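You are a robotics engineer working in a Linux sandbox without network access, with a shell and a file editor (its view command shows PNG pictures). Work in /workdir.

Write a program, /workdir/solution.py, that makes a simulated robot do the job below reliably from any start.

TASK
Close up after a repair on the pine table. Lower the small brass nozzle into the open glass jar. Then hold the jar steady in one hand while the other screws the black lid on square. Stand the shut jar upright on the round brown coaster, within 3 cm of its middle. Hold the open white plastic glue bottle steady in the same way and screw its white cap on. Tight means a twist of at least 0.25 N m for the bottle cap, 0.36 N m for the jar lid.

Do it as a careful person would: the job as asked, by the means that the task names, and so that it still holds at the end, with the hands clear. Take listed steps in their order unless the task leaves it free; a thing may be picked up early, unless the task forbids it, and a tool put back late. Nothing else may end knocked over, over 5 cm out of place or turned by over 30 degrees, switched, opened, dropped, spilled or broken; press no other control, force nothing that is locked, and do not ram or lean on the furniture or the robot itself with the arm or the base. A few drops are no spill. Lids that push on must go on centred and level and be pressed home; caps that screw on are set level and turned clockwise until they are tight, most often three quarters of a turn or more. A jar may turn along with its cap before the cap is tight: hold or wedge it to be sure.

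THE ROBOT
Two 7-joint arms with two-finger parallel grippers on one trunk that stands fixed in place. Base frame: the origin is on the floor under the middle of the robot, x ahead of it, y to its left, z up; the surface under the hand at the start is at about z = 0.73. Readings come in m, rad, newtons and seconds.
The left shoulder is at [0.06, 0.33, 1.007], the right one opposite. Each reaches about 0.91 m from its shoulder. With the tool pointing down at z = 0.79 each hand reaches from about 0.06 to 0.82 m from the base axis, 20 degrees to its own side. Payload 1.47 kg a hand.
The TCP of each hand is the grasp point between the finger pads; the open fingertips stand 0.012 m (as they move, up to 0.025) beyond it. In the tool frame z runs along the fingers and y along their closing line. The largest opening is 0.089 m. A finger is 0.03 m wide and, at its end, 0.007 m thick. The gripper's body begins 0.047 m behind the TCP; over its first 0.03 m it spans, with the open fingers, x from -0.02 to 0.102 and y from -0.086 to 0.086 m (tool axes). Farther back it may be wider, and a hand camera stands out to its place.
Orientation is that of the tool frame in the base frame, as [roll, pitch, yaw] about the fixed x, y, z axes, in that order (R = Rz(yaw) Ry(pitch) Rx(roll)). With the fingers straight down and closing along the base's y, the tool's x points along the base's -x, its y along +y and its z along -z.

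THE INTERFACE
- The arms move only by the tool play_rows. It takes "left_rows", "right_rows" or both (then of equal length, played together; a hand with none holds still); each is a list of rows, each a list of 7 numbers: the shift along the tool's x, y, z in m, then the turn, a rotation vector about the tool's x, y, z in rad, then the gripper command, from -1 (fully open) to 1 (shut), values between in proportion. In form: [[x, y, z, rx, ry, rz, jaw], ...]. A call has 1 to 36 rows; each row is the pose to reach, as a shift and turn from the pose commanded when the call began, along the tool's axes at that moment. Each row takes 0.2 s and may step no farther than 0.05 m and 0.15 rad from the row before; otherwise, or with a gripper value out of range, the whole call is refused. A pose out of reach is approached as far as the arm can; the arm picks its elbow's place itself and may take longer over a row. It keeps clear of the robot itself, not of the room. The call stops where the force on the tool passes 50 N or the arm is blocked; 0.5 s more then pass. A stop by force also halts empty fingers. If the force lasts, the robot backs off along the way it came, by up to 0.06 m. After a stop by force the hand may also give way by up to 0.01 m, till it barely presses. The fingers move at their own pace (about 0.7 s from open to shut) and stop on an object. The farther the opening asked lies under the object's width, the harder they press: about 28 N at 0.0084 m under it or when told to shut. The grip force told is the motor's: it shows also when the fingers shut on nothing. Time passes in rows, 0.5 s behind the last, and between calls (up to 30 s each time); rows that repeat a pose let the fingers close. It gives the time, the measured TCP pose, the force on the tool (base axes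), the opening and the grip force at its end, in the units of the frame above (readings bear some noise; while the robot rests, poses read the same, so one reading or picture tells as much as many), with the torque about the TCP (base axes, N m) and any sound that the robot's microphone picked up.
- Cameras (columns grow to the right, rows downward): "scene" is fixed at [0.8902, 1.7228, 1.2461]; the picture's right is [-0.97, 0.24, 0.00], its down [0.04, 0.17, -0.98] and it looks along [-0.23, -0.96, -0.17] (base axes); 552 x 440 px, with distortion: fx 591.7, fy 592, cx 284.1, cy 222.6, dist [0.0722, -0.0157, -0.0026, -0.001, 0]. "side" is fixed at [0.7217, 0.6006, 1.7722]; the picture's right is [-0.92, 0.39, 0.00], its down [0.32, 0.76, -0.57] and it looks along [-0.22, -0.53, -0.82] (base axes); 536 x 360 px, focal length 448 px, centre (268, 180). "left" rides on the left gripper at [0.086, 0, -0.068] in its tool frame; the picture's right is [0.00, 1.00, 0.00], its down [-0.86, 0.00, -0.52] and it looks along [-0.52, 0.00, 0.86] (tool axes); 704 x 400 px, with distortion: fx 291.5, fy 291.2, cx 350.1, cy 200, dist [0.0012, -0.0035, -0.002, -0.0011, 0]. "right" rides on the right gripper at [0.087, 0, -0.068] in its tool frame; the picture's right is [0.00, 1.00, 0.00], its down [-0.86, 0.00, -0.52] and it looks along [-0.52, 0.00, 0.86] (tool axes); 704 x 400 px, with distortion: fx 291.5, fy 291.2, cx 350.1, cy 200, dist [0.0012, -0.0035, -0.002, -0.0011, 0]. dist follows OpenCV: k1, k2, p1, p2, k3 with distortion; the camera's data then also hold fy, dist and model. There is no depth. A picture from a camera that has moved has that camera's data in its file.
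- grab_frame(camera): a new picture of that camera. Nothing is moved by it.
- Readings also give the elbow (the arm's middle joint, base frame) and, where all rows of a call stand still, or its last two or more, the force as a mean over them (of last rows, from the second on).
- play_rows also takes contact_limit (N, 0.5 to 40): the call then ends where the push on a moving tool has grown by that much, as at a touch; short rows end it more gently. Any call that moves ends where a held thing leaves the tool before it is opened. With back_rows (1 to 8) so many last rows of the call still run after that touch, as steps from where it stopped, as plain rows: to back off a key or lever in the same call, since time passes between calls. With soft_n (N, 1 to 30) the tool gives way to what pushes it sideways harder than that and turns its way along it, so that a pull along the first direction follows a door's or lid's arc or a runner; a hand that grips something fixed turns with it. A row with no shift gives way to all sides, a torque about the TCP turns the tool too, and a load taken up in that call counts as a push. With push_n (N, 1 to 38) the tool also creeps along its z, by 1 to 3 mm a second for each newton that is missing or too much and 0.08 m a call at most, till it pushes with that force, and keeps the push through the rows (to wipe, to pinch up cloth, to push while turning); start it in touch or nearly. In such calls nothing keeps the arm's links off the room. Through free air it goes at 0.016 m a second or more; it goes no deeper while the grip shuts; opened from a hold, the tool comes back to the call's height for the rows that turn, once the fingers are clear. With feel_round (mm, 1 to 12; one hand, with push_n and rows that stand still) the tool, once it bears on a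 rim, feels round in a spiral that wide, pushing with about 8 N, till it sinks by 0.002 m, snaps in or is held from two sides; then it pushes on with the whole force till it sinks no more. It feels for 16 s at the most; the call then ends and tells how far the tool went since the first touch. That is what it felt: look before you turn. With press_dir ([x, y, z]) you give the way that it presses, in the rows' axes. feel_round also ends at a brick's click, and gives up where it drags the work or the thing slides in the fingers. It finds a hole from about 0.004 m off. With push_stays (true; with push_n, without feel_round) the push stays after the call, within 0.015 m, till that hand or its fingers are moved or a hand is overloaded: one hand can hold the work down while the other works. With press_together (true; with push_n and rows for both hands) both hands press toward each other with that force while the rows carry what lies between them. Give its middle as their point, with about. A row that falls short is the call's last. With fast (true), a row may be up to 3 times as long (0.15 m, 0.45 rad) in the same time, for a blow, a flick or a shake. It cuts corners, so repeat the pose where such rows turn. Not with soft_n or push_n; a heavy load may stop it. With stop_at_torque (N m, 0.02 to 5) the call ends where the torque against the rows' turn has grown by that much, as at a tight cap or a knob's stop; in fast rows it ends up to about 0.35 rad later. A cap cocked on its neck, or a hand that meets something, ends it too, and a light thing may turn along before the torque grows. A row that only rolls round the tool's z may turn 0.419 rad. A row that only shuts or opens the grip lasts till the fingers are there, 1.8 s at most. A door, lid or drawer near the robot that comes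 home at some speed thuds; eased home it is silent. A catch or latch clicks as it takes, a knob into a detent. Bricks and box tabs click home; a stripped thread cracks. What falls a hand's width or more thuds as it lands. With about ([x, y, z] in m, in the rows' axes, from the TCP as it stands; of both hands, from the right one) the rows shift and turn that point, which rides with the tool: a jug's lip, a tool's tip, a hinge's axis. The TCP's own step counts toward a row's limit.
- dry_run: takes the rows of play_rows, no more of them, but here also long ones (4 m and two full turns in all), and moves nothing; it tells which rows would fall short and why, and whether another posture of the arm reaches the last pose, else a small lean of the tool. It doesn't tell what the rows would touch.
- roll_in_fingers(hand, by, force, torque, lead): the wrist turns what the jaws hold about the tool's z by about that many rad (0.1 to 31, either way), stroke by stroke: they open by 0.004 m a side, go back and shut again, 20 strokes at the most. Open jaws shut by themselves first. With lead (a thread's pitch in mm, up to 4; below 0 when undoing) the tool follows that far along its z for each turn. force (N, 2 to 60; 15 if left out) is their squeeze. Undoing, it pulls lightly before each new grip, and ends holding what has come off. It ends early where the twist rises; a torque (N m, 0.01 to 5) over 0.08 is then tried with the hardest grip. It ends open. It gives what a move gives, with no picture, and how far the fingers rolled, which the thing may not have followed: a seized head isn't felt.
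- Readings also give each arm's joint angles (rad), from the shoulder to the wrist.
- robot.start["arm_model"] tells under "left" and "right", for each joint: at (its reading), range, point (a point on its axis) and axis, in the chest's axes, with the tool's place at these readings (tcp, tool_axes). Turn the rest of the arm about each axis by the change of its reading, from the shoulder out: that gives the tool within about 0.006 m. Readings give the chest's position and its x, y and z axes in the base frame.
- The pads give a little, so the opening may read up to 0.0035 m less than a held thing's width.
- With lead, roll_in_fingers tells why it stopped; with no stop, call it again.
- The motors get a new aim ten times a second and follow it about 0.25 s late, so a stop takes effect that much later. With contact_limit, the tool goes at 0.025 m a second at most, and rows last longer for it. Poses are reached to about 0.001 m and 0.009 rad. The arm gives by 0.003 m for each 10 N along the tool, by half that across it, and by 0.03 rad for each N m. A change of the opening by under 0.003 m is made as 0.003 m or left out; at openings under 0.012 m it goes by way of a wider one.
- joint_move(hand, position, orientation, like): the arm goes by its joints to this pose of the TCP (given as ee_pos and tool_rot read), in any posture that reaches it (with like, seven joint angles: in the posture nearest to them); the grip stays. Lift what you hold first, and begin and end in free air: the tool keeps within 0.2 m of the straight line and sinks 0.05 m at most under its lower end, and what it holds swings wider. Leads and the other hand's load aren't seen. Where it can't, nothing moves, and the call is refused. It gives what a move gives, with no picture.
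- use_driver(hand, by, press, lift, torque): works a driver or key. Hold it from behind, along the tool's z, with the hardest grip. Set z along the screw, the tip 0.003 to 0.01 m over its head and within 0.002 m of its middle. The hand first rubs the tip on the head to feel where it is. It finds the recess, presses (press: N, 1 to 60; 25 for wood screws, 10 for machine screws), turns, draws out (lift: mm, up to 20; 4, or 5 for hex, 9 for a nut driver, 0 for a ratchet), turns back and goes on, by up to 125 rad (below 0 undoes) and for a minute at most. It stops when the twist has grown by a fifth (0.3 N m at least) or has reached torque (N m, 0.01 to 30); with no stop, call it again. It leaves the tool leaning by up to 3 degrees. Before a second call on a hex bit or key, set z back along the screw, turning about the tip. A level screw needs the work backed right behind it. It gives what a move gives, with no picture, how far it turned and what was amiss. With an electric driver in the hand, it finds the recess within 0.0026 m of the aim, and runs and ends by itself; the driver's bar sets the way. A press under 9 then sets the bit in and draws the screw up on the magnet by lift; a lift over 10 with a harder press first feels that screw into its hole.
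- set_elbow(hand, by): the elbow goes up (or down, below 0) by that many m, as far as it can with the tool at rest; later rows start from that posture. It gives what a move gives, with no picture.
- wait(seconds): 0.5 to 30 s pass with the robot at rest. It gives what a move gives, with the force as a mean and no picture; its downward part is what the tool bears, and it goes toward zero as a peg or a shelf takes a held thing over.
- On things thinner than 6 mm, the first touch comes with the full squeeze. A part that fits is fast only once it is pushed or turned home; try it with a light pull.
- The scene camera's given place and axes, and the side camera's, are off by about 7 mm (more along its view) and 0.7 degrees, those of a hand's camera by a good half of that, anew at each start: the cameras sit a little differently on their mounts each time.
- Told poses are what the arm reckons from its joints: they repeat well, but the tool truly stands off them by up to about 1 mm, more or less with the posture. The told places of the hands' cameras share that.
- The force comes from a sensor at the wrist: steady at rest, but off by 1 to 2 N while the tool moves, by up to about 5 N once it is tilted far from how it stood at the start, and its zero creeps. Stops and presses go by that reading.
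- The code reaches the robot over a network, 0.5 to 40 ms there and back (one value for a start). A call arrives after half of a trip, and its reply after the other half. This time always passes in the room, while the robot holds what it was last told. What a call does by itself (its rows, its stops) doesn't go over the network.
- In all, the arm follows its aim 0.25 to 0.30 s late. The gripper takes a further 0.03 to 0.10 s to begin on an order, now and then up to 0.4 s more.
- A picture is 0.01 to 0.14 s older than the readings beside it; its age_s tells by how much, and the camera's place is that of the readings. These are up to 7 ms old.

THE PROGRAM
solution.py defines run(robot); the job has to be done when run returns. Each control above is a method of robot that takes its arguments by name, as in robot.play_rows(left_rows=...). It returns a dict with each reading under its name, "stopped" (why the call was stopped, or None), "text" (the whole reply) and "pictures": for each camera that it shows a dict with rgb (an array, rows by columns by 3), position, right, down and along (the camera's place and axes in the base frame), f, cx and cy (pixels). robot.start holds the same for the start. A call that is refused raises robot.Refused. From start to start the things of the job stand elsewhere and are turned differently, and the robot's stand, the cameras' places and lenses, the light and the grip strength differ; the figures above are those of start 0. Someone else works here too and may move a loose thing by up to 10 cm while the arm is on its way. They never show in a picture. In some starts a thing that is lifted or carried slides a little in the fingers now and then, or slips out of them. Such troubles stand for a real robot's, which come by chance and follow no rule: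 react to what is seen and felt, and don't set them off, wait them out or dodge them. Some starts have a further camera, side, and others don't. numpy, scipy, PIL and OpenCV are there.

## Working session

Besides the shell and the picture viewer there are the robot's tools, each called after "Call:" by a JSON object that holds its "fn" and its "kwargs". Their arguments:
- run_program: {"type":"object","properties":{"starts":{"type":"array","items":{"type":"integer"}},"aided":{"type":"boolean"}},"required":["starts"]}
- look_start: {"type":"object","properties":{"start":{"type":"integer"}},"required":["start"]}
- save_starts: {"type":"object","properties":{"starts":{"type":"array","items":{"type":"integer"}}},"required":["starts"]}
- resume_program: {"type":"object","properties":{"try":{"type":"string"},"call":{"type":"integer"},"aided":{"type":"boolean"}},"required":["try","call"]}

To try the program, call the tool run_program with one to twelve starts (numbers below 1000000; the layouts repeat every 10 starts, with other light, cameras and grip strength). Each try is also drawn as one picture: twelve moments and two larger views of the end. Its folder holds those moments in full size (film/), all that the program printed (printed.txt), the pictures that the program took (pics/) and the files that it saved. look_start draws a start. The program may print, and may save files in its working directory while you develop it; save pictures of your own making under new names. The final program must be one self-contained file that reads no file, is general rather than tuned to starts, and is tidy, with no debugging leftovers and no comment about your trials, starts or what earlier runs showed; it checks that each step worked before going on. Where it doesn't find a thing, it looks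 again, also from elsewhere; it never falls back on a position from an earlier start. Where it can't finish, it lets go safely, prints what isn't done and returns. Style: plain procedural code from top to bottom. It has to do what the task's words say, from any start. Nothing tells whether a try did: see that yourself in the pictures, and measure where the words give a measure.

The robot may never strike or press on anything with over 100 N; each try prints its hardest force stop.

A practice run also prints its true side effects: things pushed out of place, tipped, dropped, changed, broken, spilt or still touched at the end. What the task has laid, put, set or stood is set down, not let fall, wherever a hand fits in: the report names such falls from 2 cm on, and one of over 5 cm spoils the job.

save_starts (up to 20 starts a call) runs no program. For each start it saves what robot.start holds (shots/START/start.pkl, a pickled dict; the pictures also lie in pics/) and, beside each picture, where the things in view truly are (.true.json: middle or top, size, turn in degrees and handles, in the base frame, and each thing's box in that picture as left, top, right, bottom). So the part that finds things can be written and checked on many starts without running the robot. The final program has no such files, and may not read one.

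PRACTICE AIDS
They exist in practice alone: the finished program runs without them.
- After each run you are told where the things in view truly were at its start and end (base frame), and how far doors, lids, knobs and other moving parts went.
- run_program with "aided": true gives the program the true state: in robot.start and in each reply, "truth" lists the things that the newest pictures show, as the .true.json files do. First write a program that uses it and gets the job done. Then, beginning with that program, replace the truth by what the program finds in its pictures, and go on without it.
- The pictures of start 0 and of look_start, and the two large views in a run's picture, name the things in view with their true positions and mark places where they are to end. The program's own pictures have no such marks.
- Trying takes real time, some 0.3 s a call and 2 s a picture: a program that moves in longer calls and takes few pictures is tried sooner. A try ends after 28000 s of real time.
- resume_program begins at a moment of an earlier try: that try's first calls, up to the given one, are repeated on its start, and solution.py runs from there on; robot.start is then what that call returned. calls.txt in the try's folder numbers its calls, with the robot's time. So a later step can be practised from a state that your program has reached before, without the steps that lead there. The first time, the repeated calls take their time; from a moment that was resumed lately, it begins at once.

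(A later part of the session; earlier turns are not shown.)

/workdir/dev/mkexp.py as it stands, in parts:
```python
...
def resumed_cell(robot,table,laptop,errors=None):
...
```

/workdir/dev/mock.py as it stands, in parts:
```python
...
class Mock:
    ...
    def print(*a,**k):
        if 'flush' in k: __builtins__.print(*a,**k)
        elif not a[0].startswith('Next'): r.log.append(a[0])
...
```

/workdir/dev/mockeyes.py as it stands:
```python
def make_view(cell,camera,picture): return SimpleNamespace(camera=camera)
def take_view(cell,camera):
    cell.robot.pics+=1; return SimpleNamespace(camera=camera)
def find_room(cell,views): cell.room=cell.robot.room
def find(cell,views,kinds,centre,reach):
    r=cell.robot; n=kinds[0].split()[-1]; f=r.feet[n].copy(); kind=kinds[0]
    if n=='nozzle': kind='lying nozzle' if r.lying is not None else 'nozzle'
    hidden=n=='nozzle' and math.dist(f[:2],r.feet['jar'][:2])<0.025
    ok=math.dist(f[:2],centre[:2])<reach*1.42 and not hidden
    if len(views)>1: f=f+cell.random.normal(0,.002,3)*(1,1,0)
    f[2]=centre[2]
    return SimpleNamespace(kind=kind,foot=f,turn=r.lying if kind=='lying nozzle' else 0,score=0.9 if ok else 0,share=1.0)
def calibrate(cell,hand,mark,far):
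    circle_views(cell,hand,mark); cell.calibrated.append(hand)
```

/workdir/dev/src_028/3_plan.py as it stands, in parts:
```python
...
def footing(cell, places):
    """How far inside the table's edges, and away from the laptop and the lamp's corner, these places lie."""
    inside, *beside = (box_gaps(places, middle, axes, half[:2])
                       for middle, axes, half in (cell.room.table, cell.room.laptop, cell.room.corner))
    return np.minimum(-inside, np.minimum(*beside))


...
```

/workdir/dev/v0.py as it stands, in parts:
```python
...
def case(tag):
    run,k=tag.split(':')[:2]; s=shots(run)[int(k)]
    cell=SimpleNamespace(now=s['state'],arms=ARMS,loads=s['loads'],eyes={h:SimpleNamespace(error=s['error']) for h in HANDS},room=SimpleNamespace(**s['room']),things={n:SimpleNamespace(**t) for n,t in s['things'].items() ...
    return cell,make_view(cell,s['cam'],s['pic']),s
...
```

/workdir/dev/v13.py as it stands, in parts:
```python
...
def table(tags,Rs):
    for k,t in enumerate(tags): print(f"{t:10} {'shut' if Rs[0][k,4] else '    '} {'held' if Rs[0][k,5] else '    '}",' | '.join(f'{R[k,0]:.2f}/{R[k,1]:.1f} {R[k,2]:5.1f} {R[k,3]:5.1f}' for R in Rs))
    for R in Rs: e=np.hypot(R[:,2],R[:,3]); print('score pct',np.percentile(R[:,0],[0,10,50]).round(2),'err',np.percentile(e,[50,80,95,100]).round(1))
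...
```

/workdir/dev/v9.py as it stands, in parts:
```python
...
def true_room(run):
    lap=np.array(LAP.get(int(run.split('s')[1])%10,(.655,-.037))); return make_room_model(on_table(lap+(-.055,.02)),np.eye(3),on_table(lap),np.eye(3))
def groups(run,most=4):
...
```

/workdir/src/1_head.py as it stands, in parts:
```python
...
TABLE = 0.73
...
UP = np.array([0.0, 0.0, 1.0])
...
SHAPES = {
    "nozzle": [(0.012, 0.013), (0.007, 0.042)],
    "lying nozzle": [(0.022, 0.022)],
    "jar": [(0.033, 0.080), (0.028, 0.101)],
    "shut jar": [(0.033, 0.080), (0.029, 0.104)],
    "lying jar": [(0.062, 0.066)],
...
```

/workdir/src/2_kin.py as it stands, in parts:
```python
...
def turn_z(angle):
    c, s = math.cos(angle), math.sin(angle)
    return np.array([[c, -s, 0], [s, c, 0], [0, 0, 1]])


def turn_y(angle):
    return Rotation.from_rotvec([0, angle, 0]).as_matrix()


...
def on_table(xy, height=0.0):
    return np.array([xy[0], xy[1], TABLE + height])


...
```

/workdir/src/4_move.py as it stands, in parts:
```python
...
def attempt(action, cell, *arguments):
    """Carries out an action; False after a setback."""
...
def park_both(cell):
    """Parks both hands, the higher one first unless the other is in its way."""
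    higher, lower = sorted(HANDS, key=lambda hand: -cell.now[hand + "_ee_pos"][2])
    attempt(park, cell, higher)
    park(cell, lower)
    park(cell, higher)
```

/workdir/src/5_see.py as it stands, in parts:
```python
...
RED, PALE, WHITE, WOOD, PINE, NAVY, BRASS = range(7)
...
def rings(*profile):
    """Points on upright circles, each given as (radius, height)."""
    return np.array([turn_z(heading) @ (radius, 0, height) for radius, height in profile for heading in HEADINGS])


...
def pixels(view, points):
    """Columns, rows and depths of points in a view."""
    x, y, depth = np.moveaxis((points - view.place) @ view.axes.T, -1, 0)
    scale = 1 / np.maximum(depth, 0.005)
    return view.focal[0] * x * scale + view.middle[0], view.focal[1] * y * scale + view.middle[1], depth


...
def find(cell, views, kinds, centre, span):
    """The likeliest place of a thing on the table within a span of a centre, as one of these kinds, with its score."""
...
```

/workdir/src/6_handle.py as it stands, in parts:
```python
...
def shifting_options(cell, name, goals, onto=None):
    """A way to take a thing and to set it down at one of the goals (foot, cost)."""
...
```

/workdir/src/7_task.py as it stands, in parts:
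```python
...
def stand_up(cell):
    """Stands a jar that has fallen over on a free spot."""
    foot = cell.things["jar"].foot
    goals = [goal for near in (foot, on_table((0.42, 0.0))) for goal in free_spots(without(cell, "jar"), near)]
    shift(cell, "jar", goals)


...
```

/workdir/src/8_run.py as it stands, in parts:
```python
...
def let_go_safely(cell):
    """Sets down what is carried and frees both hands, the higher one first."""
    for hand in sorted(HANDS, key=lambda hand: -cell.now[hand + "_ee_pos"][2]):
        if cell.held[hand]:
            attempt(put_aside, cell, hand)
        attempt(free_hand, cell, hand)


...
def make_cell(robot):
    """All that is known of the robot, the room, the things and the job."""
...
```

View /workdir/dev/a.png

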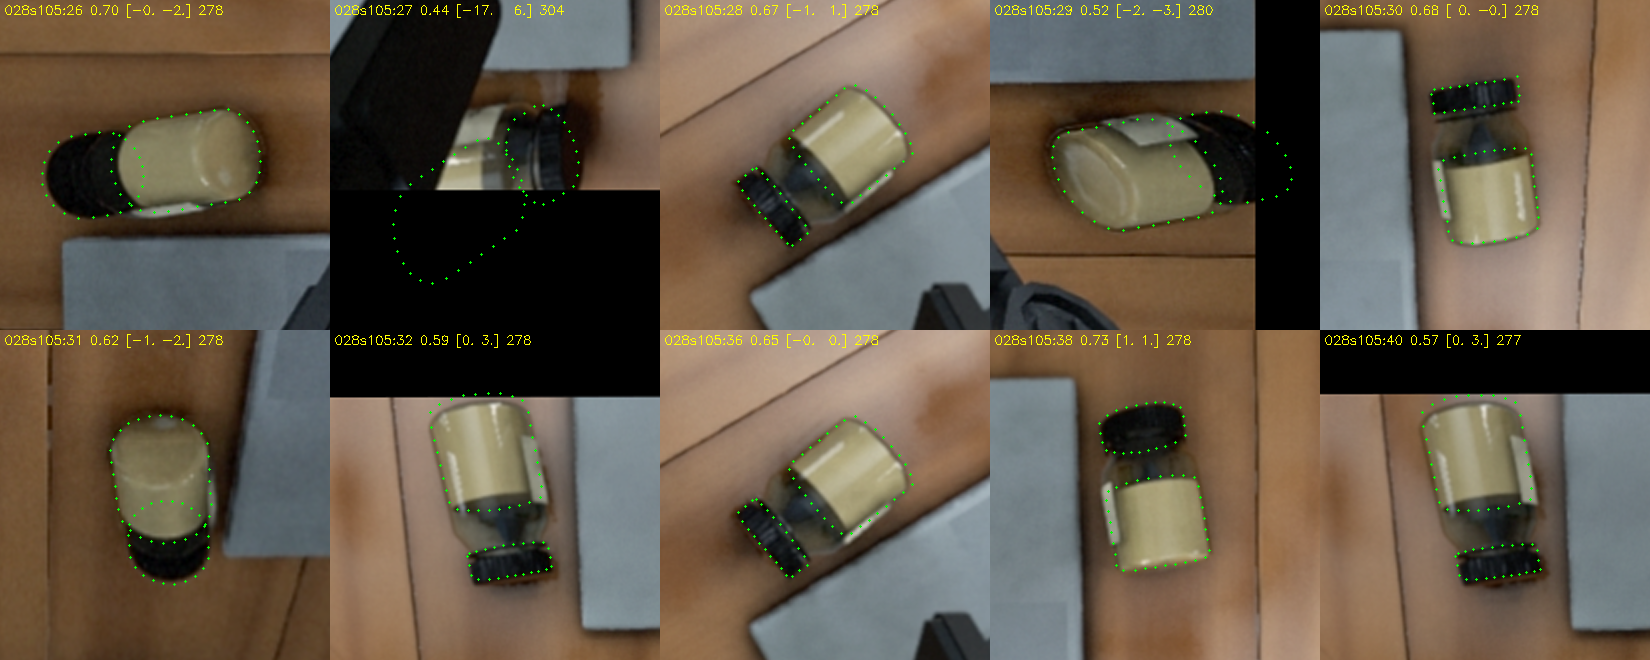

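```bash
cd /workdir/dev; cat > v16.py <<'E'
from v9 import *
def colours(R):
    for run in R:
        out=[]
        for k in range(3):
            cell,v,s=case(f'{run}:{k}'); 
            if 'jar' not in s['truth']: continue
            c=on_table(s['truth']['jar']['centre']); 
            def at(p):
                a,b,_=pixels(v,p); return cv2.remap(v.planes[BRASS],np.float32([a]),np.float32([b]),cv2.INTER_LINEAR,borderValue=np.nan)[0]
            f=at(c+rings((0.01,0.054),(0.02,0.054))); w=at(c+rings((0.09,0),(0.12,0)))
            if np.isfinite(f).sum()>20: out.append(f'{v.camera} fill {np.nanmedian(f):.2f} wood {np.nanmedian(w):.2f}/{np.nanpercentile(w,85):.2f}')
        print(run,' | '.join(out),flush=True)
def rival(R):
    for run in R:
        for k in groups(run):
            cs=[case(f'{run}:{k+j}') for j in range(3)]; cell=cs[2][0]; views=[c[1] for c in cs]; T=cs[2][2]['truth']; cell.room=true_room(run); cell.things={}
            if 'lid' in T and (T['lid']['centre'][2]>0.8 or T['jar']['tilt']>45):
                t=time.time(); a=find(cell,views,['shut jar'],cell.room.table[0],0.45); b=find(cell,views,['lying jar'],cell.room.table[0],0.45)
                print(run,k,'tilt',T['jar']['tilt'],*[f"{f.kind} {f.score:.2f}/{f.share:.1f} e{1000*math.dist(f.foot[:2],T['jar']['centre'][:2]):.0f}" for f in (a,b)],f'{time.time()-t:.0f}s',flush=True)
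exec(sys.argv[1])
E
export OMP_NUM_THREADS=1; (python v16.py "rival(['028s105','028s100','028s107','028s109','024s15','024s11'])" > /tmp/a0.txt 2>&1 &); python v16.py "colours([r for r in runs() if r[:3] in ('022','024','028')])"; sleep 60; cat /tmp/a0.txt
```

```text
022s0 left fill 0.11 wood 0.00/0.00 | right fill 0.12 wood 0.00/0.00
022s1 left fill 0.11 wood 0.00/0.00 | right fill 0.13 wood 0.00/0.00
022s4 left fill 0.15 wood 0.00/0.00 | right fill 0.10 wood 0.00/0.00
022s5 left fill 0.13 wood 0.00/0.00 | right fill 0.12 wood 0.00/0.00
022s6 left fill 0.12 wood 0.00/0.00 | right fill 0.09 wood 0.00/0.00
022s8 left fill 0.14 wood 0.00/0.00 | right fill 0.11 wood 0.00/0.00
024s10 left fill 0.09 wood 0.00/0.00 | right fill 0.11 wood 0.00/0.00
024s11 left fill 0.09 wood 0.00/0.00 | right fill 0.08 wood 0.00/0.00
024s12 left fill 0.15 wood 0.00/0.00 | right fill 0.14 wood 0.00/0.00
024s13 left fill 0.14 wood 0.00/0.00 | right fill 0.10 wood 0.00/0.00
024s14 left fill 0.13 wood 0.00/0.00 | right fill 0.06 wood 0.00/0.00
024s15 left fill 0.16 wood 0.00/0.00 | right fill 0.00 wood 0.00/0.02 | right fill 0.13 wood 0.00/0.01
024s16 left fill 0.13 wood 0.00/0.00 | right fill 0.12 wood 0.00/0.00
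024s17 left fill 0.14 wood 0.00/0.00 | right fill 0.11 wood 0.00/0.00
024s18 left fill 0.14 wood 0.00/0.00 | right fill 0.09 wood 0.00/0.00
024s19 right fill 0.03 wood 0.00/0.05
028s100 left fill 0.15 wood 0.00/0.00 | right fill 0.16 wood 0.00/0.00
028s101 left fill 0.09 wood 0.00/0.00 | right fill 0.09 wood 0.00/0.00
028s102 left fill 0.10 wood 0.00/0.00 | right fill 0.07 wood 0.00/0.00
028s103 left fill 0.10 wood 0.00/0.00 | right fill 0.05 wood 0.00/0.00
028s104 left fill 0.14 wood 0.00/0.00 | right fill 0.00 wood 0.00/0.01 | right fill 0.13 wood 0.00/0.00
028s105 left fill 0.12 wood 0.00/0.00 | right fill 0.10 wood 0.00/0.02
028s106 left fill 0.10 wood 0.00/0.00 | right fill 0.14 wood 0.00/0.00
028s107 left fill 0.17 wood 0.00/0.00 | right fill 0.12 wood 0.00/0.00
028s108 left fill 0.12 wood 0.00/0.00 | right fill 0.03 wood 0.00/0.00
028s109 left fill 0.14 wood 0.00/0.04 | right fill 0.11 wood 0.00/0.09
028s110 left fill 0.12 wood 0.00/0.00 | right fill 0.18 wood 0.00/0.00
028s111 left fill 0.15 wood 0.00/0.00 | right fill 0.11 wood 0.00/0.00
028s105 21 tilt 0 shut jar 0.86/2.0 e1 lying jar 0.42/1.0 e452 6s
028s105 26 tilt 91 shut jar 0.41/0.5 e545 lying jar 0.75/2.5 e1 6s
028s100 21 tilt 0 shut jar 0.86/2.0 e1 lying jar 0.40/0.5 e415 4s
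028s100 26 tilt 0 shut jar 0.86/2.0 e1 lying jar 0.39/2.0 e11 4s
028s100 31 tilt 0 shut jar 0.75/1.0 e0 lying jar 0.41/0.6 e239 4s
028s100 39 tilt 0 shut jar 0.75/1.0 e1 lying jar 0.38/0.6 e220 4s
028s107 26 tilt 0 shut jar 0.77/1.1 e2 lying jar 0.44/0.6 e589 4s
028s107 31 tilt 0 shut jar 0.76/1.0 e3 lying jar 0.43/1.1 e886 4s
028s107 39 tilt 0 shut jar 0.75/1.0 e1 lying jar 0.40/1.0 e16 4s
028s109 26 tilt 0 shut jar 0.68/1.0 e1 lying jar 0.41/0.7 e524 4s
028s109 31 tilt 0 shut jar 0.75/1.0 e2 lying jar 0.41/1.0 e875 5s
028s109 39 tilt 0 shut jar 0.75/1.0 e2 lying jar 0.45/0.6 e347 4s
024s15 21 tilt 0 shut jar 0.86/2.0 e1 lying jar 0.41/2.1 e10 4s
024s15 26 tilt 0 shut jar 0.71/1.0 e1 lying jar 0.36/1.6 e18 4s
```

```bash
cd /workdir/dev; cat > t6.py <<'E'
"""planning for a lying jar: python t6.py first last far"""
import sys; sys.argv,args=sys.argv[:1],sys.argv[1:]
src=open('/workdir/dev/mock.py').read().split("if __name__")[0]; exec(src)
for i in range(int(args[0]),int(args[1])+1):
    r=Mock(i%20,0); rng=np.random.default_rng(i); cell=make_cell(r); cell.shut={'jar':5}; cell.done={'nozzle','lid'}
    cell.things={n:SimpleNamespace(kind=n,foot=r.feet[n].copy(),turn=0.0) for n in ('bottle','cap','coaster')}
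    while True:
        base=r.feet['jar']+(rng.random()*(r.feet['coaster']-r.feet['jar']) if len(args)>2 else 0)
        a=rng.uniform(0,6.28); p=base+turn_z(a)@(rng.uniform(0.04,0.11),0,0); turn=a+rng.normal(0,.6)
        pts=p+(rings((0.033,0),(0.033,.08),(0.028,.1))-0.049*UP)@turn_y(1.57).T@turn_z(turn).T; pts[:,2]=TABLE
        if footing(cell,pts).min()>0 and all(np.linalg.norm(pts-t.foot,axis=1).min()>SHAPES[n][0][0] for n,t in cell.things.items()): break
    cell.things['jar']=SimpleNamespace(kind='lying jar',foot=p,turn=turn); park_both(cell); t=time.time()
    got=[]
    def shift(cell,name,goals,onto=None):
        o=shifting_options(cell,name,goals); got.extend(o)
        if o: o[0].goal=goals[o[0].put.index//24][0]
    stand_up(cell)
    print(i,p[:2],f'turn {math.degrees(turn)%360:.0f}',f'{time.time()-t:.0f}s',(got[0].hand,f'lean {math.degrees(math.acos(-got[0].frame[2,2])):.0f} cost {got[0].cost:.1f} route {len(got[0].route)} to {got[0].goal[:2]}') if got else 'NONE',flush=True)
E
export OMP_NUM_THREADS=1; (timeout 500 python t6.py 30 59 far > /tmp/a0.txt 2>&1 &); timeout 500 python t6.py 0 29; sleep 45; cat /tmp/a0.txt
```

```text
0 [ 0.409 -0.009] turn 251 1s ('right', 'lean 6 cost 5.7 route 4 to [0.42 0.  ]')
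1 [ 0.296 -0.04 ] turn 196 1s ('right', 'lean 6 cost 5.1 route 3 to [0.42 0.  ]')
2 [0.346 0.008] turn 80 1s ('right', 'lean 6 cost 5.7 route 7 to [0.38 0.04]')
3 [ 0.334 -0.166] turn 202 1s ('right', 'lean 16 cost 6.9 route 3 to [ 0.3  -0.12]')
4 [ 0.456 -0.262] turn 233 1s ('right', 'lean 6 cost 5.7 route 3 to [ 0.44 -0.28]')
5 [ 0.405 -0.156] turn 281 1s ('right', 'lean 6 cost 6.5 route 4 to [ 0.36 -0.22]')
6 [ 0.374 -0.137] turn 106 1s ('right', 'lean 6 cost 5.3 route 4 to [0.42 0.  ]')
7 [ 0.346 -0.301] turn 215 1s ('right', 'lean 16 cost 7.8 route 4 to [ 0.36 -0.3 ]')
8 [ 0.411 -0.114] turn 71 1s ('right', 'lean 6 cost 5.4 route 6 to [0.42 0.06]')
9 [ 0.374 -0.316] turn 256 1s ('right', 'lean 6 cost 6.3 route 3 to [ 0.38 -0.32]')
10 [0.499 0.021] turn 317 1s ('right', 'lean 6 cost 5.3 route 4 to [0.42 0.  ]')
11 [0.454 0.022] turn 88 1s ('right', 'lean 6 cost 5.2 route 6 to [0.42 0.  ]')
12 [0.35  0.053] turn 116 1s ('right', 'lean 6 cost 4.8 route 5 to [0.34 0.06]')
13 [ 0.372 -0.098] turn 107 1s ('right', 'lean 6 cost 5.2 route 5 to [ 0.3 -0.1]')
14 [ 0.471 -0.269] turn 245 1s ('right', 'lean 6 cost 5.2 route 4 to [ 0.44 -0.28]')
15 [ 0.339 -0.156] turn 200 1s ('right', 'lean 16 cost 6.7 route 4 to [0.36 0.  ]')
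16 [ 0.372 -0.151] turn 240 1s ('right', 'lean 6 cost 7.3 route 6 to [0.42 0.  ]')
17 [ 0.448 -0.27 ] turn 286 1s ('right', 'lean 6 cost 6.7 route 5 to [ 0.48 -0.32]')
18 [ 0.389 -0.158] turn 167 0s ('right', 'lean 16 cost 8.1 route 5 to [0.42 0.06]')
19 [ 0.39  -0.249] turn 332 1s ('right', 'lean 16 cost 6.5 route 5 to [ 0.4  -0.24]')
20 [0.433 0.107] turn 149 1s ('left', 'lean 6 cost 4.5 route 3 to [0.44 0.1 ]')
21 [ 0.418 -0.113] turn 220 1s ('right', 'lean 16 cost 8.2 route 5 to [0.42 0.  ]')
22 [ 0.314 -0.013] turn 87 3s ('right', 'lean 26 cost 3.6 route 7 to [0.42 0.  ]')
23 [ 0.346 -0.223] turn 248 1s ('right', 'lean 6 cost 7.4 route 4 to [ 0.34 -0.22]')
24 [ 0.406 -0.152] turn 79 1s ('right', 'lean 6 cost 5.7 route 5 to [0.42 0.06]')
25 [ 0.394 -0.031] turn 40 1s ('right', 'lean 16 cost 6.6 route 7 to [0.36 0.06]')
26 [ 0.38  -0.119] turn 217 1s ('right', 'lean 16 cost 8.1 route 5 to [0.36 0.02]')
27 [ 0.399 -0.287] turn 284 1s ('right', 'lean 16 cost 6.6 route 4 to [ 0.4  -0.28]')
28 [ 0.523 -0.293] turn 299 1s ('right', 'lean 6 cost 5.5 route 5 to [ 0.5  -0.32]')
29 [ 0.405 -0.249] turn 12 4s ('right', 'lean 46 cost 4.9 route 7 to [ 0.42 -0.06]')
30 [ 0.506 -0.027] turn 147 1s ('right', 'lean 6 cost 4.6 route 4 to [0.38 0.04]')
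31 [ 0.469 -0.084] turn 88 1s ('right', 'lean 6 cost 6.5 route 5 to [ 0.38 -0.04]')
32 [ 0.358 -0.134] turn 228 1s ('right', 'lean 6 cost 6.9 route 5 to [0.42 0.  ]')
33 [ 0.399 -0.316] turn 206 1s ('right', 'lean 6 cost 6.7 route 4 to [ 0.38 -0.32]')
34 [ 0.48  -0.254] turn 330 4s NONE
35 [ 0.379 -0.131] turn 190 1s ('right', 'lean 6 cost 5.8 route 4 to [0.36 0.  ]')
36 [ 0.411 -0.103] turn 135 1s ('right', 'lean 6 cost 5.1 route 4 to [0.42 0.  ]')
37 [ 0.716 -0.4  ] turn 261 0s NONE
38 [ 0.695 -0.33 ] turn 224 1s ('right', 'lean 6 cost 5.7 route 5 to [ 0.42 -0.08]')
39 [ 0.556 -0.374] turn 164 0s ('right', 'lean 6 cost 5.2 route 4 to [ 0.44 -0.38]')
40 [ 0.724 -0.32 ] turn 276 0s ('right', 'lean 6 cost 6.1 route 5 to [ 0.46 -0.04]')
41 [ 0.432 -0.203] turn 264 1s ('right', 'lean 6 cost 6.6 route 5 to [0.42 0.  ]')
42 [ 0.585 -0.267] turn 190 1s ('right', 'lean 16 cost 6.8 route 3 to [ 0.46 -0.3 ]')
43 [ 0.589 -0.322] turn 345 1s ('right', 'lean 6 cost 7.4 route 7 to [ 0.44 -0.38]')
44 [ 0.533 -0.28 ] turn 273 1s ('right', 'lean 6 cost 5.3 route 4 to [ 0.5  -0.32]')
45 [ 0.553 -0.3  ] turn 304 1s ('right', 'lean 6 cost 6.0 route 5 to [ 0.36 -0.34]')
46 [ 0.597 -0.342] turn 287 1s ('right', 'lean 16 cost 6.7 route 4 to [ 0.42 -0.34]')
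47 [ 0.707 -0.408] turn 274 0s NONE
48 [ 0.54  -0.285] turn 263 1s ('right', 'lean 6 cost 5.3 route 3 to [ 0.48 -0.32]')
49 [ 0.473 -0.374] turn 161 0s ('right', 'lean 16 cost 7.3 route 4 to [ 0.42 -0.4 ]')
50 [ 0.522 -0.083] turn 259 1s ('right', 'lean 16 cost 6.6 route 4 to [0.42 0.  ]')
51 [ 0.417 -0.161] turn 187 1s ('right', 'lean 6 cost 5.5 route 3 to [0.42 0.  ]')
52 [ 0.543 -0.287] turn 203 1s ('right', 'lean 6 cost 5.3 route 3 to [ 0.42 -0.34]')
53 [ 0.366 -0.208] turn 227 1s ('right', 'lean 6 cost 6.8 route 4 to [ 0.36 -0.2 ]')
54 [ 0.478 -0.256] turn 247 1s ('right', 'lean 6 cost 5.0 route 4 to [ 0.44 -0.28]')
55 [ 0.531 -0.29 ] turn 231 1s ('right', 'lean 6 cost 6.1 route 4 to [ 0.48 -0.34]')
56 [ 0.476 -0.221] turn 252 1s ('right', 'lean 6 cost 6.6 route 3 to [ 0.48 -0.32]')
57 [ 0.634 -0.338] turn 214 1s ('right', 'lean 6 cost 5.3 route 3 to [ 0.54 -0.34]')
58 [ 0.615 -0.275] turn 269 1s ('right', 'lean 6 cost 5.6 route 3 to [ 0.48 -0.32]')
59 [ 0.672 -0.42 ] turn 297 0s NONE
```

```bash
cd /workdir; awk '$2>315 && $2<335' runs/028_start105/calls.txt; grep "calibrate\|find_room" runs/028_start105/log.txt | cut -c1-200; grep "sort_out" runs/028_start105/log.txt | sed -n 3p | cut -c1-300
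```

```text
202 315.7 s play_rows
203 317.2 s play_rows
204 318.2 s play_rows
205 318.8 s joint_move
206 320.1 s play_rows
207 324.3 s play_rows
208 326.0 s play_rows
209 328.1 s joint_move
210 329.7 s joint_move
211 332.6 s joint_move
212 332.6 s grab_frame
[0] find_room  ->  cpu 1.5 table [ 0.55  -0.017] laptop [ 0.605 -0.035]
[12]  find_room  ->  cpu 3.0 table [ 0.552 -0.016] laptop [ 0.605 -0.035]
[28]  calibrate left jar ->  cpu 1.6 [-3.1  2.2  0.3  1.3  3.7 -1.5] lid [0.2898 0.149 ] s0.86/2.0 err [-0.2 -0. ]; jar [ 0.3722 -0.065 ] s0.77/1.0 err [-0.8  0. ]; bottle [0.3963 0.2357] s0.76/1.3 er
[42]  calibrate right jar ->  cpu 1.8 [ 2.2  0.2  2.3 -0.8  3.6 -5.9] lid [0.292  0.1446] s0.86/2.0 err [ 2.  -4.4]; jar [ 0.3733 -0.0662] s0.77/1.0 err [ 0.3 -1.2]; bottle [0.3963 0.2357] s0.76/1.3 e
[286]  sort_out  ->  cpu 2.4 #23 shut jar [ 0.374  -0.0673] s0.86/2.0 err [-0.  -1.3]; bottle [0.3961 0.2351] s0.75/1.3 err [1.1 2.1]; coaster [ 0.6904 -0.3417] s0.79/1.5 err [-0.6 -0.7]; cap [0.2908 0.3502] s0.69/1.0 err [0.8 1.2]
```

```bash
cd /workdir; cat > /tmp/body.py <<'E'
def run(robot):
    cell=resumed_cell(robot,(0.552,-0.016),(0.605,-0.035),{'left':[-3.1,2.2,0.3,1.3,3.7,-1.5],'right':[2.2,0.2,2.3,-0.8,3.6,-5.9]})
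    cell.shut={'jar':4.5}; cell.done={'nozzle','lid'}
    cell.things={n:SimpleNamespace(kind=k,foot=on_table(p),turn=0.0) for n,k,p in (('jar','shut jar',(0.374,-0.067)),('bottle','bottle',(0.396,0.235)),('cap','cap',(0.291,0.350)))}
    for _ in range(4):
        if not attempt(next_step, cell):
            let_go_safely(cell)
        if cell.steps and 'coaster' in cell.steps[0][0]: break
E
python dev/mkexp.py /tmp/body.py
```

```text
(no output)
```

Call:
{"fn": "resume_program", "kwargs": {"try": "028_start105", "call": 208, "aided": true}}

```text
start 105: the program ran to its end; ended at 392 s after 41 calls; force stops 0; side effects: none; picture: runs/029_start105/film.png
truly, at the start (base frame, m): spray nozzle middle [0.381, -0.231, 0.751], turned -125.0 degrees; jar of fittings middle [0.373, -0.065, 0.779], turned 120.0 degrees; coaster middle [0.691, -0.341, 0.734], turned 9.0 degrees; wood glue bottle middle [0.395, 0.233, 0.799], turned 119.0 degrees; laptop slash key middle [0.598, -0.083, 0.747], slid to -0.0 (shut 0.0, open 0.002); laptop stop key middle [0.597, -0.064, 0.747], slid to -0.0 (shut 0.0, open 0.002); laptop comma key middle [0.597, -0.045, 0.747], slid to -0.0 (shut 0.0, open 0.002); laptop enter key middle [0.617, -0.109, 0.747], slid to -0.0 (shut 0.0, open 0.002); jar lid middle [0.29, 0.149, 0.737], turned -90.0 degrees; laptop semicolon key middle [0.617, -0.078, 0.747], slid to -0.0 (shut 0.0, open 0.002); laptop m key middle [0.597, -0.026, 0.747], slid to -0.0 (shut 0.0, open 0.002); laptop l key middle [0.616, -0.059, 0.747], slid to -0.0 (shut 0.0, open 0.002); laptop space bar middle [0.577, 0.003, 0.747], slid to -0.0 (shut 0.0, open 0.002); laptop k key middle [0.616, -0.04, 0.747], slid to -0.0 (shut 0.0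, open 0.002); laptop n key middle [0.596, -0.007, 0.747], slid to -0.0 (shut 0.0, open 0.002); laptop middle [0.605, -0.037, 0.738], turned -89.0 degrees
truly, at the end (base frame, m): jar of fittings middle [0.702, -0.34, 0.787], turned 129.0 degrees; coaster middle [0.691, -0.341, 0.734], turned 9.0 degrees; wood glue bottle middle [0.395, 0.233, 0.799], turned 119.0 degrees; jar lid middle [0.702, -0.34, 0.832], turned 23.0 degrees; laptop enter key middle [0.617, -0.109, 0.747], slid to -0.0 (shut 0.0, open 0.002); laptop lid middle [0.759, -0.034, 0.868], turned to 104.0 degrees (shut 0.0, open 125.0); laptop semicolon key middle [0.617, -0.078, 0.747], slid to -0.0 (shut 0.0, open 0.002); laptop p key middle [0.636, -0.072, 0.747], slid to -0.0 (shut 0.0, open 0.002); laptop slash key middle [0.598, -0.083, 0.747], slid to -0.0 (shut 0.0, open 0.002); laptop zero key middle [0.655, -0.067, 0.747], slid to -0.0 (shut 0.0, open 0.002); bottle cap middle [0.29, 0.349, 0.738], turned -90.0 degrees; pencil tin lid middle [0.9, -0.151, 0.744], turned -90.0 degrees; pencil tin middle [0.9, -0.151, 0.738], turned -90.0 degrees; laptop l key middle [0.616, -0.059, 0.747], slid to -0.0 (shut 0.0, open 0.002); laptop o key middle [0.635, -0.053, 0.747], slid to -0.0 (shut 0.0, open 0.002); laptop stop key middle [0.597, -0.064, 0.747], slid to -0.0 (shut 0.0, open 0.002)
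truly, parts that move: laptop slash key slides from 0 (shut) to 2 (open) mm: -0 at the start, -0 to -0 on the way, -0 at the end; laptop stop key slides from 0 (shut) to 2 (open) mm: -0 at the start, -0 to -0 on the way, -0 at the end; laptop comma key slides from 0 (shut) to 2 (open) mm: -0 at the start, -0 to -0 on the way, -0 at the end; laptop enter key slides from 0 (shut) to 2 (open) mm: -0 at the start, -0 to -0 on the way, -0 at the end; laptop semicolon key slides from 0 (shut) to 2 (open) mm: -0 at the start, -0 to -0 on the way, -0 at the end; laptop m key slides from 0 (shut) to 2 (open) mm: -0 at the start, -0 to -0 on the way, -0 at the end; laptop l key slides from 0 (shut) to 2 (open) mm: -0 at the start, -0 to -0 on the way, -0 at the end; laptop space bar slides from 0 (shut) to 2 (open) mm: -0 at the start, -0 to -0 on the way, -0 at the end
```

```bash
cd /workdir; cut -c1-260 runs/029_start105/log.txt | grep -v lift_clear
```

```text
[332]        jm left move 0.75 off 0.00 dt 1.7 p=[0.3002, 0.4496, 1.0402]
[336]        jm right move 2.91 off 0.02 dt 4.2 p=[0.3027, -0.2862, 1.039]
[337]        jm right move 0.61 off 0.04 dt 1.4 p=[0.3002, -0.3101, 1.0397]
[340]        jm left move 1.89 off 0.08 dt 2.9 p=[0.4199, 0.1834, 1.048]
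[342]        jm right move 1.01 off 0.04 dt 2.1 p=[0.6339, -0.2857, 1.0474]
[344]        jm right move 0.55 off 0.03 dt 1.7 p=[0.5372, -0.1805, 1.0859]
[347]        jm right move 2.16 off 0.13 dt 3.1 p=[0.4149, -0.2347, 1.0471] from [-0.279, -0.323, 0.646, 2.157, -0.271, 0.806, -0.405] to [0.412, -0.022, -0.35, 1.84, 0.288, 1.776, -2.561] got [0.286, -0.023, -0.227, 1.843, 0.291, 1.773, -2.564]
[347]  sort_out  ->  cpu 2.1 #2 shut jar [ 0.376  -0.0671] s0.86/2.0 err [ 0.  -0.1]; bottle [0.3958 0.2348] s0.77/1.3 err [0.8 1.8]; coaster [ 0.6892 -0.3406] s0.77/1.3 err [-1.8  0.4]; cap [0.2902 0.3508] s0.69/1.0 err [0.2 1.8]
[347] survey  ->  cpu 2.9
Next: stand the jar on the coaster.
[352]        jm left move 1.86 off 0.01 dt 5.1 p=[0.3002, 0.4504, 1.0395]
[352]  shifting_options jar  coaster -> 1 cpu 1.3
[360]        jm right move 4.63 off 0.06 dt 7.2 p=[0.4312, -0.1839, 0.9451]
[362]        jm right move 0.73 off 0.00 dt 2.3 p=[0.3521, -0.0263, 0.8802]
[363]  look_at right jar ->  cpu 0.1 #3 shut jar [ 0.3762 -0.0671] s0.76/1.0 err [ 0.2 -0.1]
[368]  touch_down right -> 0.0002 cpu 0.0 p=[0.3718, -0.0599, 0.8299] F=[-3.1, -0.3, 1.0] Tz=0.44 o=0.0889 
[368]  look_at right jar ->  cpu 0.1 #4 shut jar [ 0.376  -0.0677] s0.73/1.0 err [-0.  -0.7]
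[369] reach jar shifting_options  coaster ->  cpu 1.6
[373]   touch_down right -> -0.0001 cpu 0.0 p=[0.3727, -0.0606, 0.7896] F=[-3.2, -0.6, 0.8] Tz=0.49 o=0.0889 
[377]   squeeze right jar ->  cpu 0.0 p=[0.3715, -0.06, 0.7898] F=[-2.9, -0.1, 0.8] Tz=0.43 o=0.0656 
[377]  grasp jar ->  cpu 0.0 p=[0.3715, -0.06, 0.7898] F=[-2.9, -0.1, 0.8] Tz=0.43 o=0.0656 
[378] take jar ->  cpu 0.0 p=[0.372, -0.0614, 0.8298] F=[-2.9, -0.8, -1.9] Tz=0.45 o=0.0656 
[379]        jm right move 0.37 off 0.01 dt 1.3 p=[0.3938, -0.157, 0.8338]
[380]        jm right move 0.30 off 0.01 dt 1.1 p=[0.4144, -0.253, 0.8372]
[381]        jm right move 0.25 off 0.00 dt 1.0 p=[0.5048, -0.2845, 0.8372]
[382]        jm right move 0.19 off 0.01 dt 1.0 p=[0.5998, -0.3098, 0.8376]
[383]        jm right move 0.28 off 0.01 dt 1.1 p=[0.6956, -0.3352, 0.8364]
[389]  touch_down right -> 0.0013 cpu 0.0 p=[0.6956, -0.335, 0.799] F=[-2.9, -0.9, -1.8] Tz=0.41 o=0.0651 stopped in row 7 (right hand): the force on the tool changed by as muc
[390]  let_go right -> 0.0768 cpu 0.0 p=[0.6952, -0.3352, 0.799] F=[-2.9, -0.6, 0.8] Tz=0.39 o=0.0768 
[390] set_down jar ->  cpu 0.0 p=[0.6952, -0.3352, 0.799] F=[-2.9, -0.6, 0.8] Tz=0.39 o=0.0768 
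[392] back_out  ->  cpu 0.0 p=[0.6954, -0.3348, 0.9078] F=[-2.6, -1.0, 1.0] Tz=0.39 o=0.0768 
```

View /workdir/runs/029_start105/film.png

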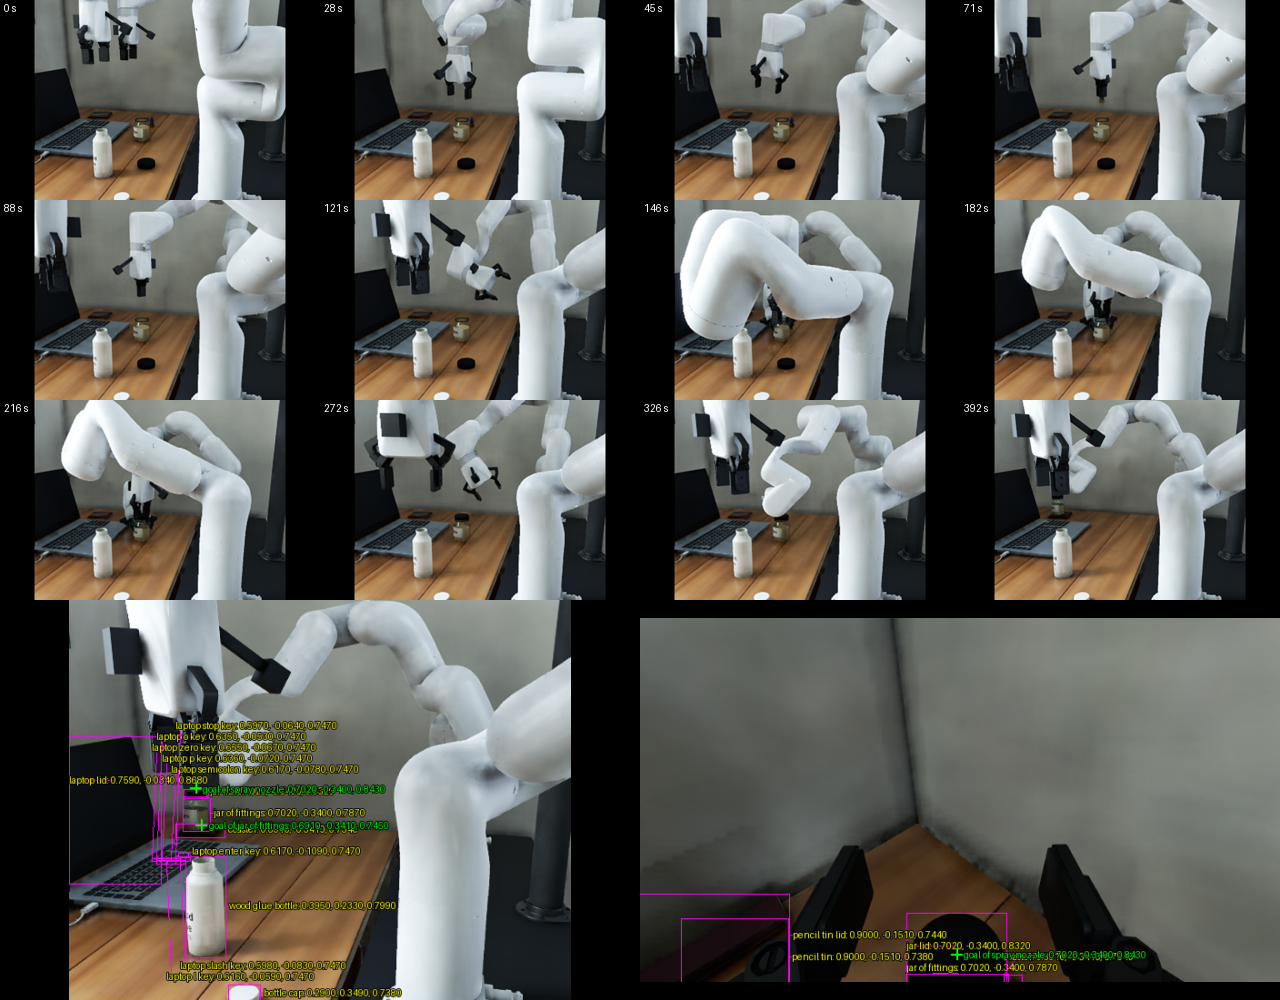

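```bash
cd /workdir && ls && ls src dev && wc -l src/*.py && cat build.sh && cat dev/mkexp.py && cat /tmp/body.py
```

```text
build.sh
dev
pics
runs
shots
solution.py
src
start0
dev:
a.png
aid.py
b.png
c1.py
c2.py
c3.py
c4.py
common.py
dbg.py
dl.py
e1.py
e2.py
ed.py
k.py
kin0.py
l.sh
lib0.py
log.py
mkexp.py
mock.py
mockeyes.py
overlay.py
roommodel.py
sheet.py
sheet_left.png
sheet_right.png
sheet_scene.png
sheet_side.png
src_022
src_028
src_before_rework
study.py
t1.py
t2.py
t3.py
t4.py
t5.py
t6.py
tools.py
v0.py
v1.py
v10.py
v11.py
v12.py
v13.py
v14.py
v15.py
v16.py
v2.py
v3.py
v4.py
v5.py
v6.py
v7.py
v8.py
v9.py
x1.py
x2.py
zoom.py

src:
1_head.py
2_kin.py
3_plan.py
4_move.py
5_see.py
5_talk.py
6_handle.py
7_task.py
8_run.py
   88 src/1_head.py
  192 src/2_kin.py
  173 src/3_plan.py
  171 src/4_move.py
  231 src/5_see.py
  192 src/5_talk.py
  240 src/6_handle.py
  271 src/7_task.py
   84 src/8_run.py
 1642 total
#!/bin/bash
cd /workdir
case $1 in
log) cat src/[1-8]*.py dev/log.py > solution.py;;
*) cat src/[1-8]*.py > solution.py;;
esac
python -c "import ast;ast.parse(open('solution.py').read())"
"""python dev/mkexp.py body.py : solution.py = src + log + a cell for resumed tries + body"""
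import sys,glob,pickle
sys.path.insert(0,'/workdir/dev')
from common import load
S=load(0)
keep={k:S[k] for k in ('arm_model','chest position','left_joint angles','right_joint angles')}
src=''.join(open(f).read() for f in sorted(glob.glob('/workdir/src/[1-8]*.py')))
src+=f'''

START0={keep!r}
def resumed_cell(robot,table,laptop,errors=None):
    now=dict(robot.start); robot.start.update({{k:v for k,v in START0.items()}})
    cell=SimpleNamespace(robot=robot,now=now,random=np.random.default_rng(1),arms={{h:make_arm(START0,h) for h in HANDS}},
        grips={{h:0.0 if now[h+'_gripper_force']>10 else now[h+'_opening'] for h in HANDS}},loads=dict.fromkeys(HANDS,NO_LOAD),held=dict.fromkeys(HANDS),parked=dict.fromkeys(HANDS),
        calibrated=list(HANDS),things={{}},done=set(),shut={{}},levels={{}})
    cell.steps=[1]
    cell.eyes={{h:SimpleNamespace(place=np.array([.086,0,-.068]),view=np.array([-.516,0,.857]),error=np.array(errors[h])/1000 if errors else np.zeros(6)) for h in HANDS}}
    cell.room=make_room_model(on_table(table),np.eye(3),on_table(laptop),np.eye(3))
    return cell
'''
open('/workdir/solution.py','w').write(src+open(sys.argv[1]).read()+open('/workdir/dev/log.py').read())
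def run(robot):
    cell=resumed_cell(robot,(0.552,-0.016),(0.605,-0.035),{'left':[-3.1,2.2,0.3,1.3,3.7,-1.5],'right':[2.2,0.2,2.3,-0.8,3.6,-5.9]})
    cell.shut={'jar':4.5}; cell.done={'nozzle','lid'}
    cell.things={n:SimpleNamespace(kind=k,foot=on_table(p),turn=0.0) for n,k,p in (('jar','shut jar',(0.374,-0.067)),('bottle','bottle',(0.396,0.235)),('cap','cap',(0.291,0.350)))}
    for _ in range(4):
        if not attempt(next_step, cell):
            let_go_safely(cell)
        if cell.steps and 'coaster' in cell.steps[0][0]: break
```

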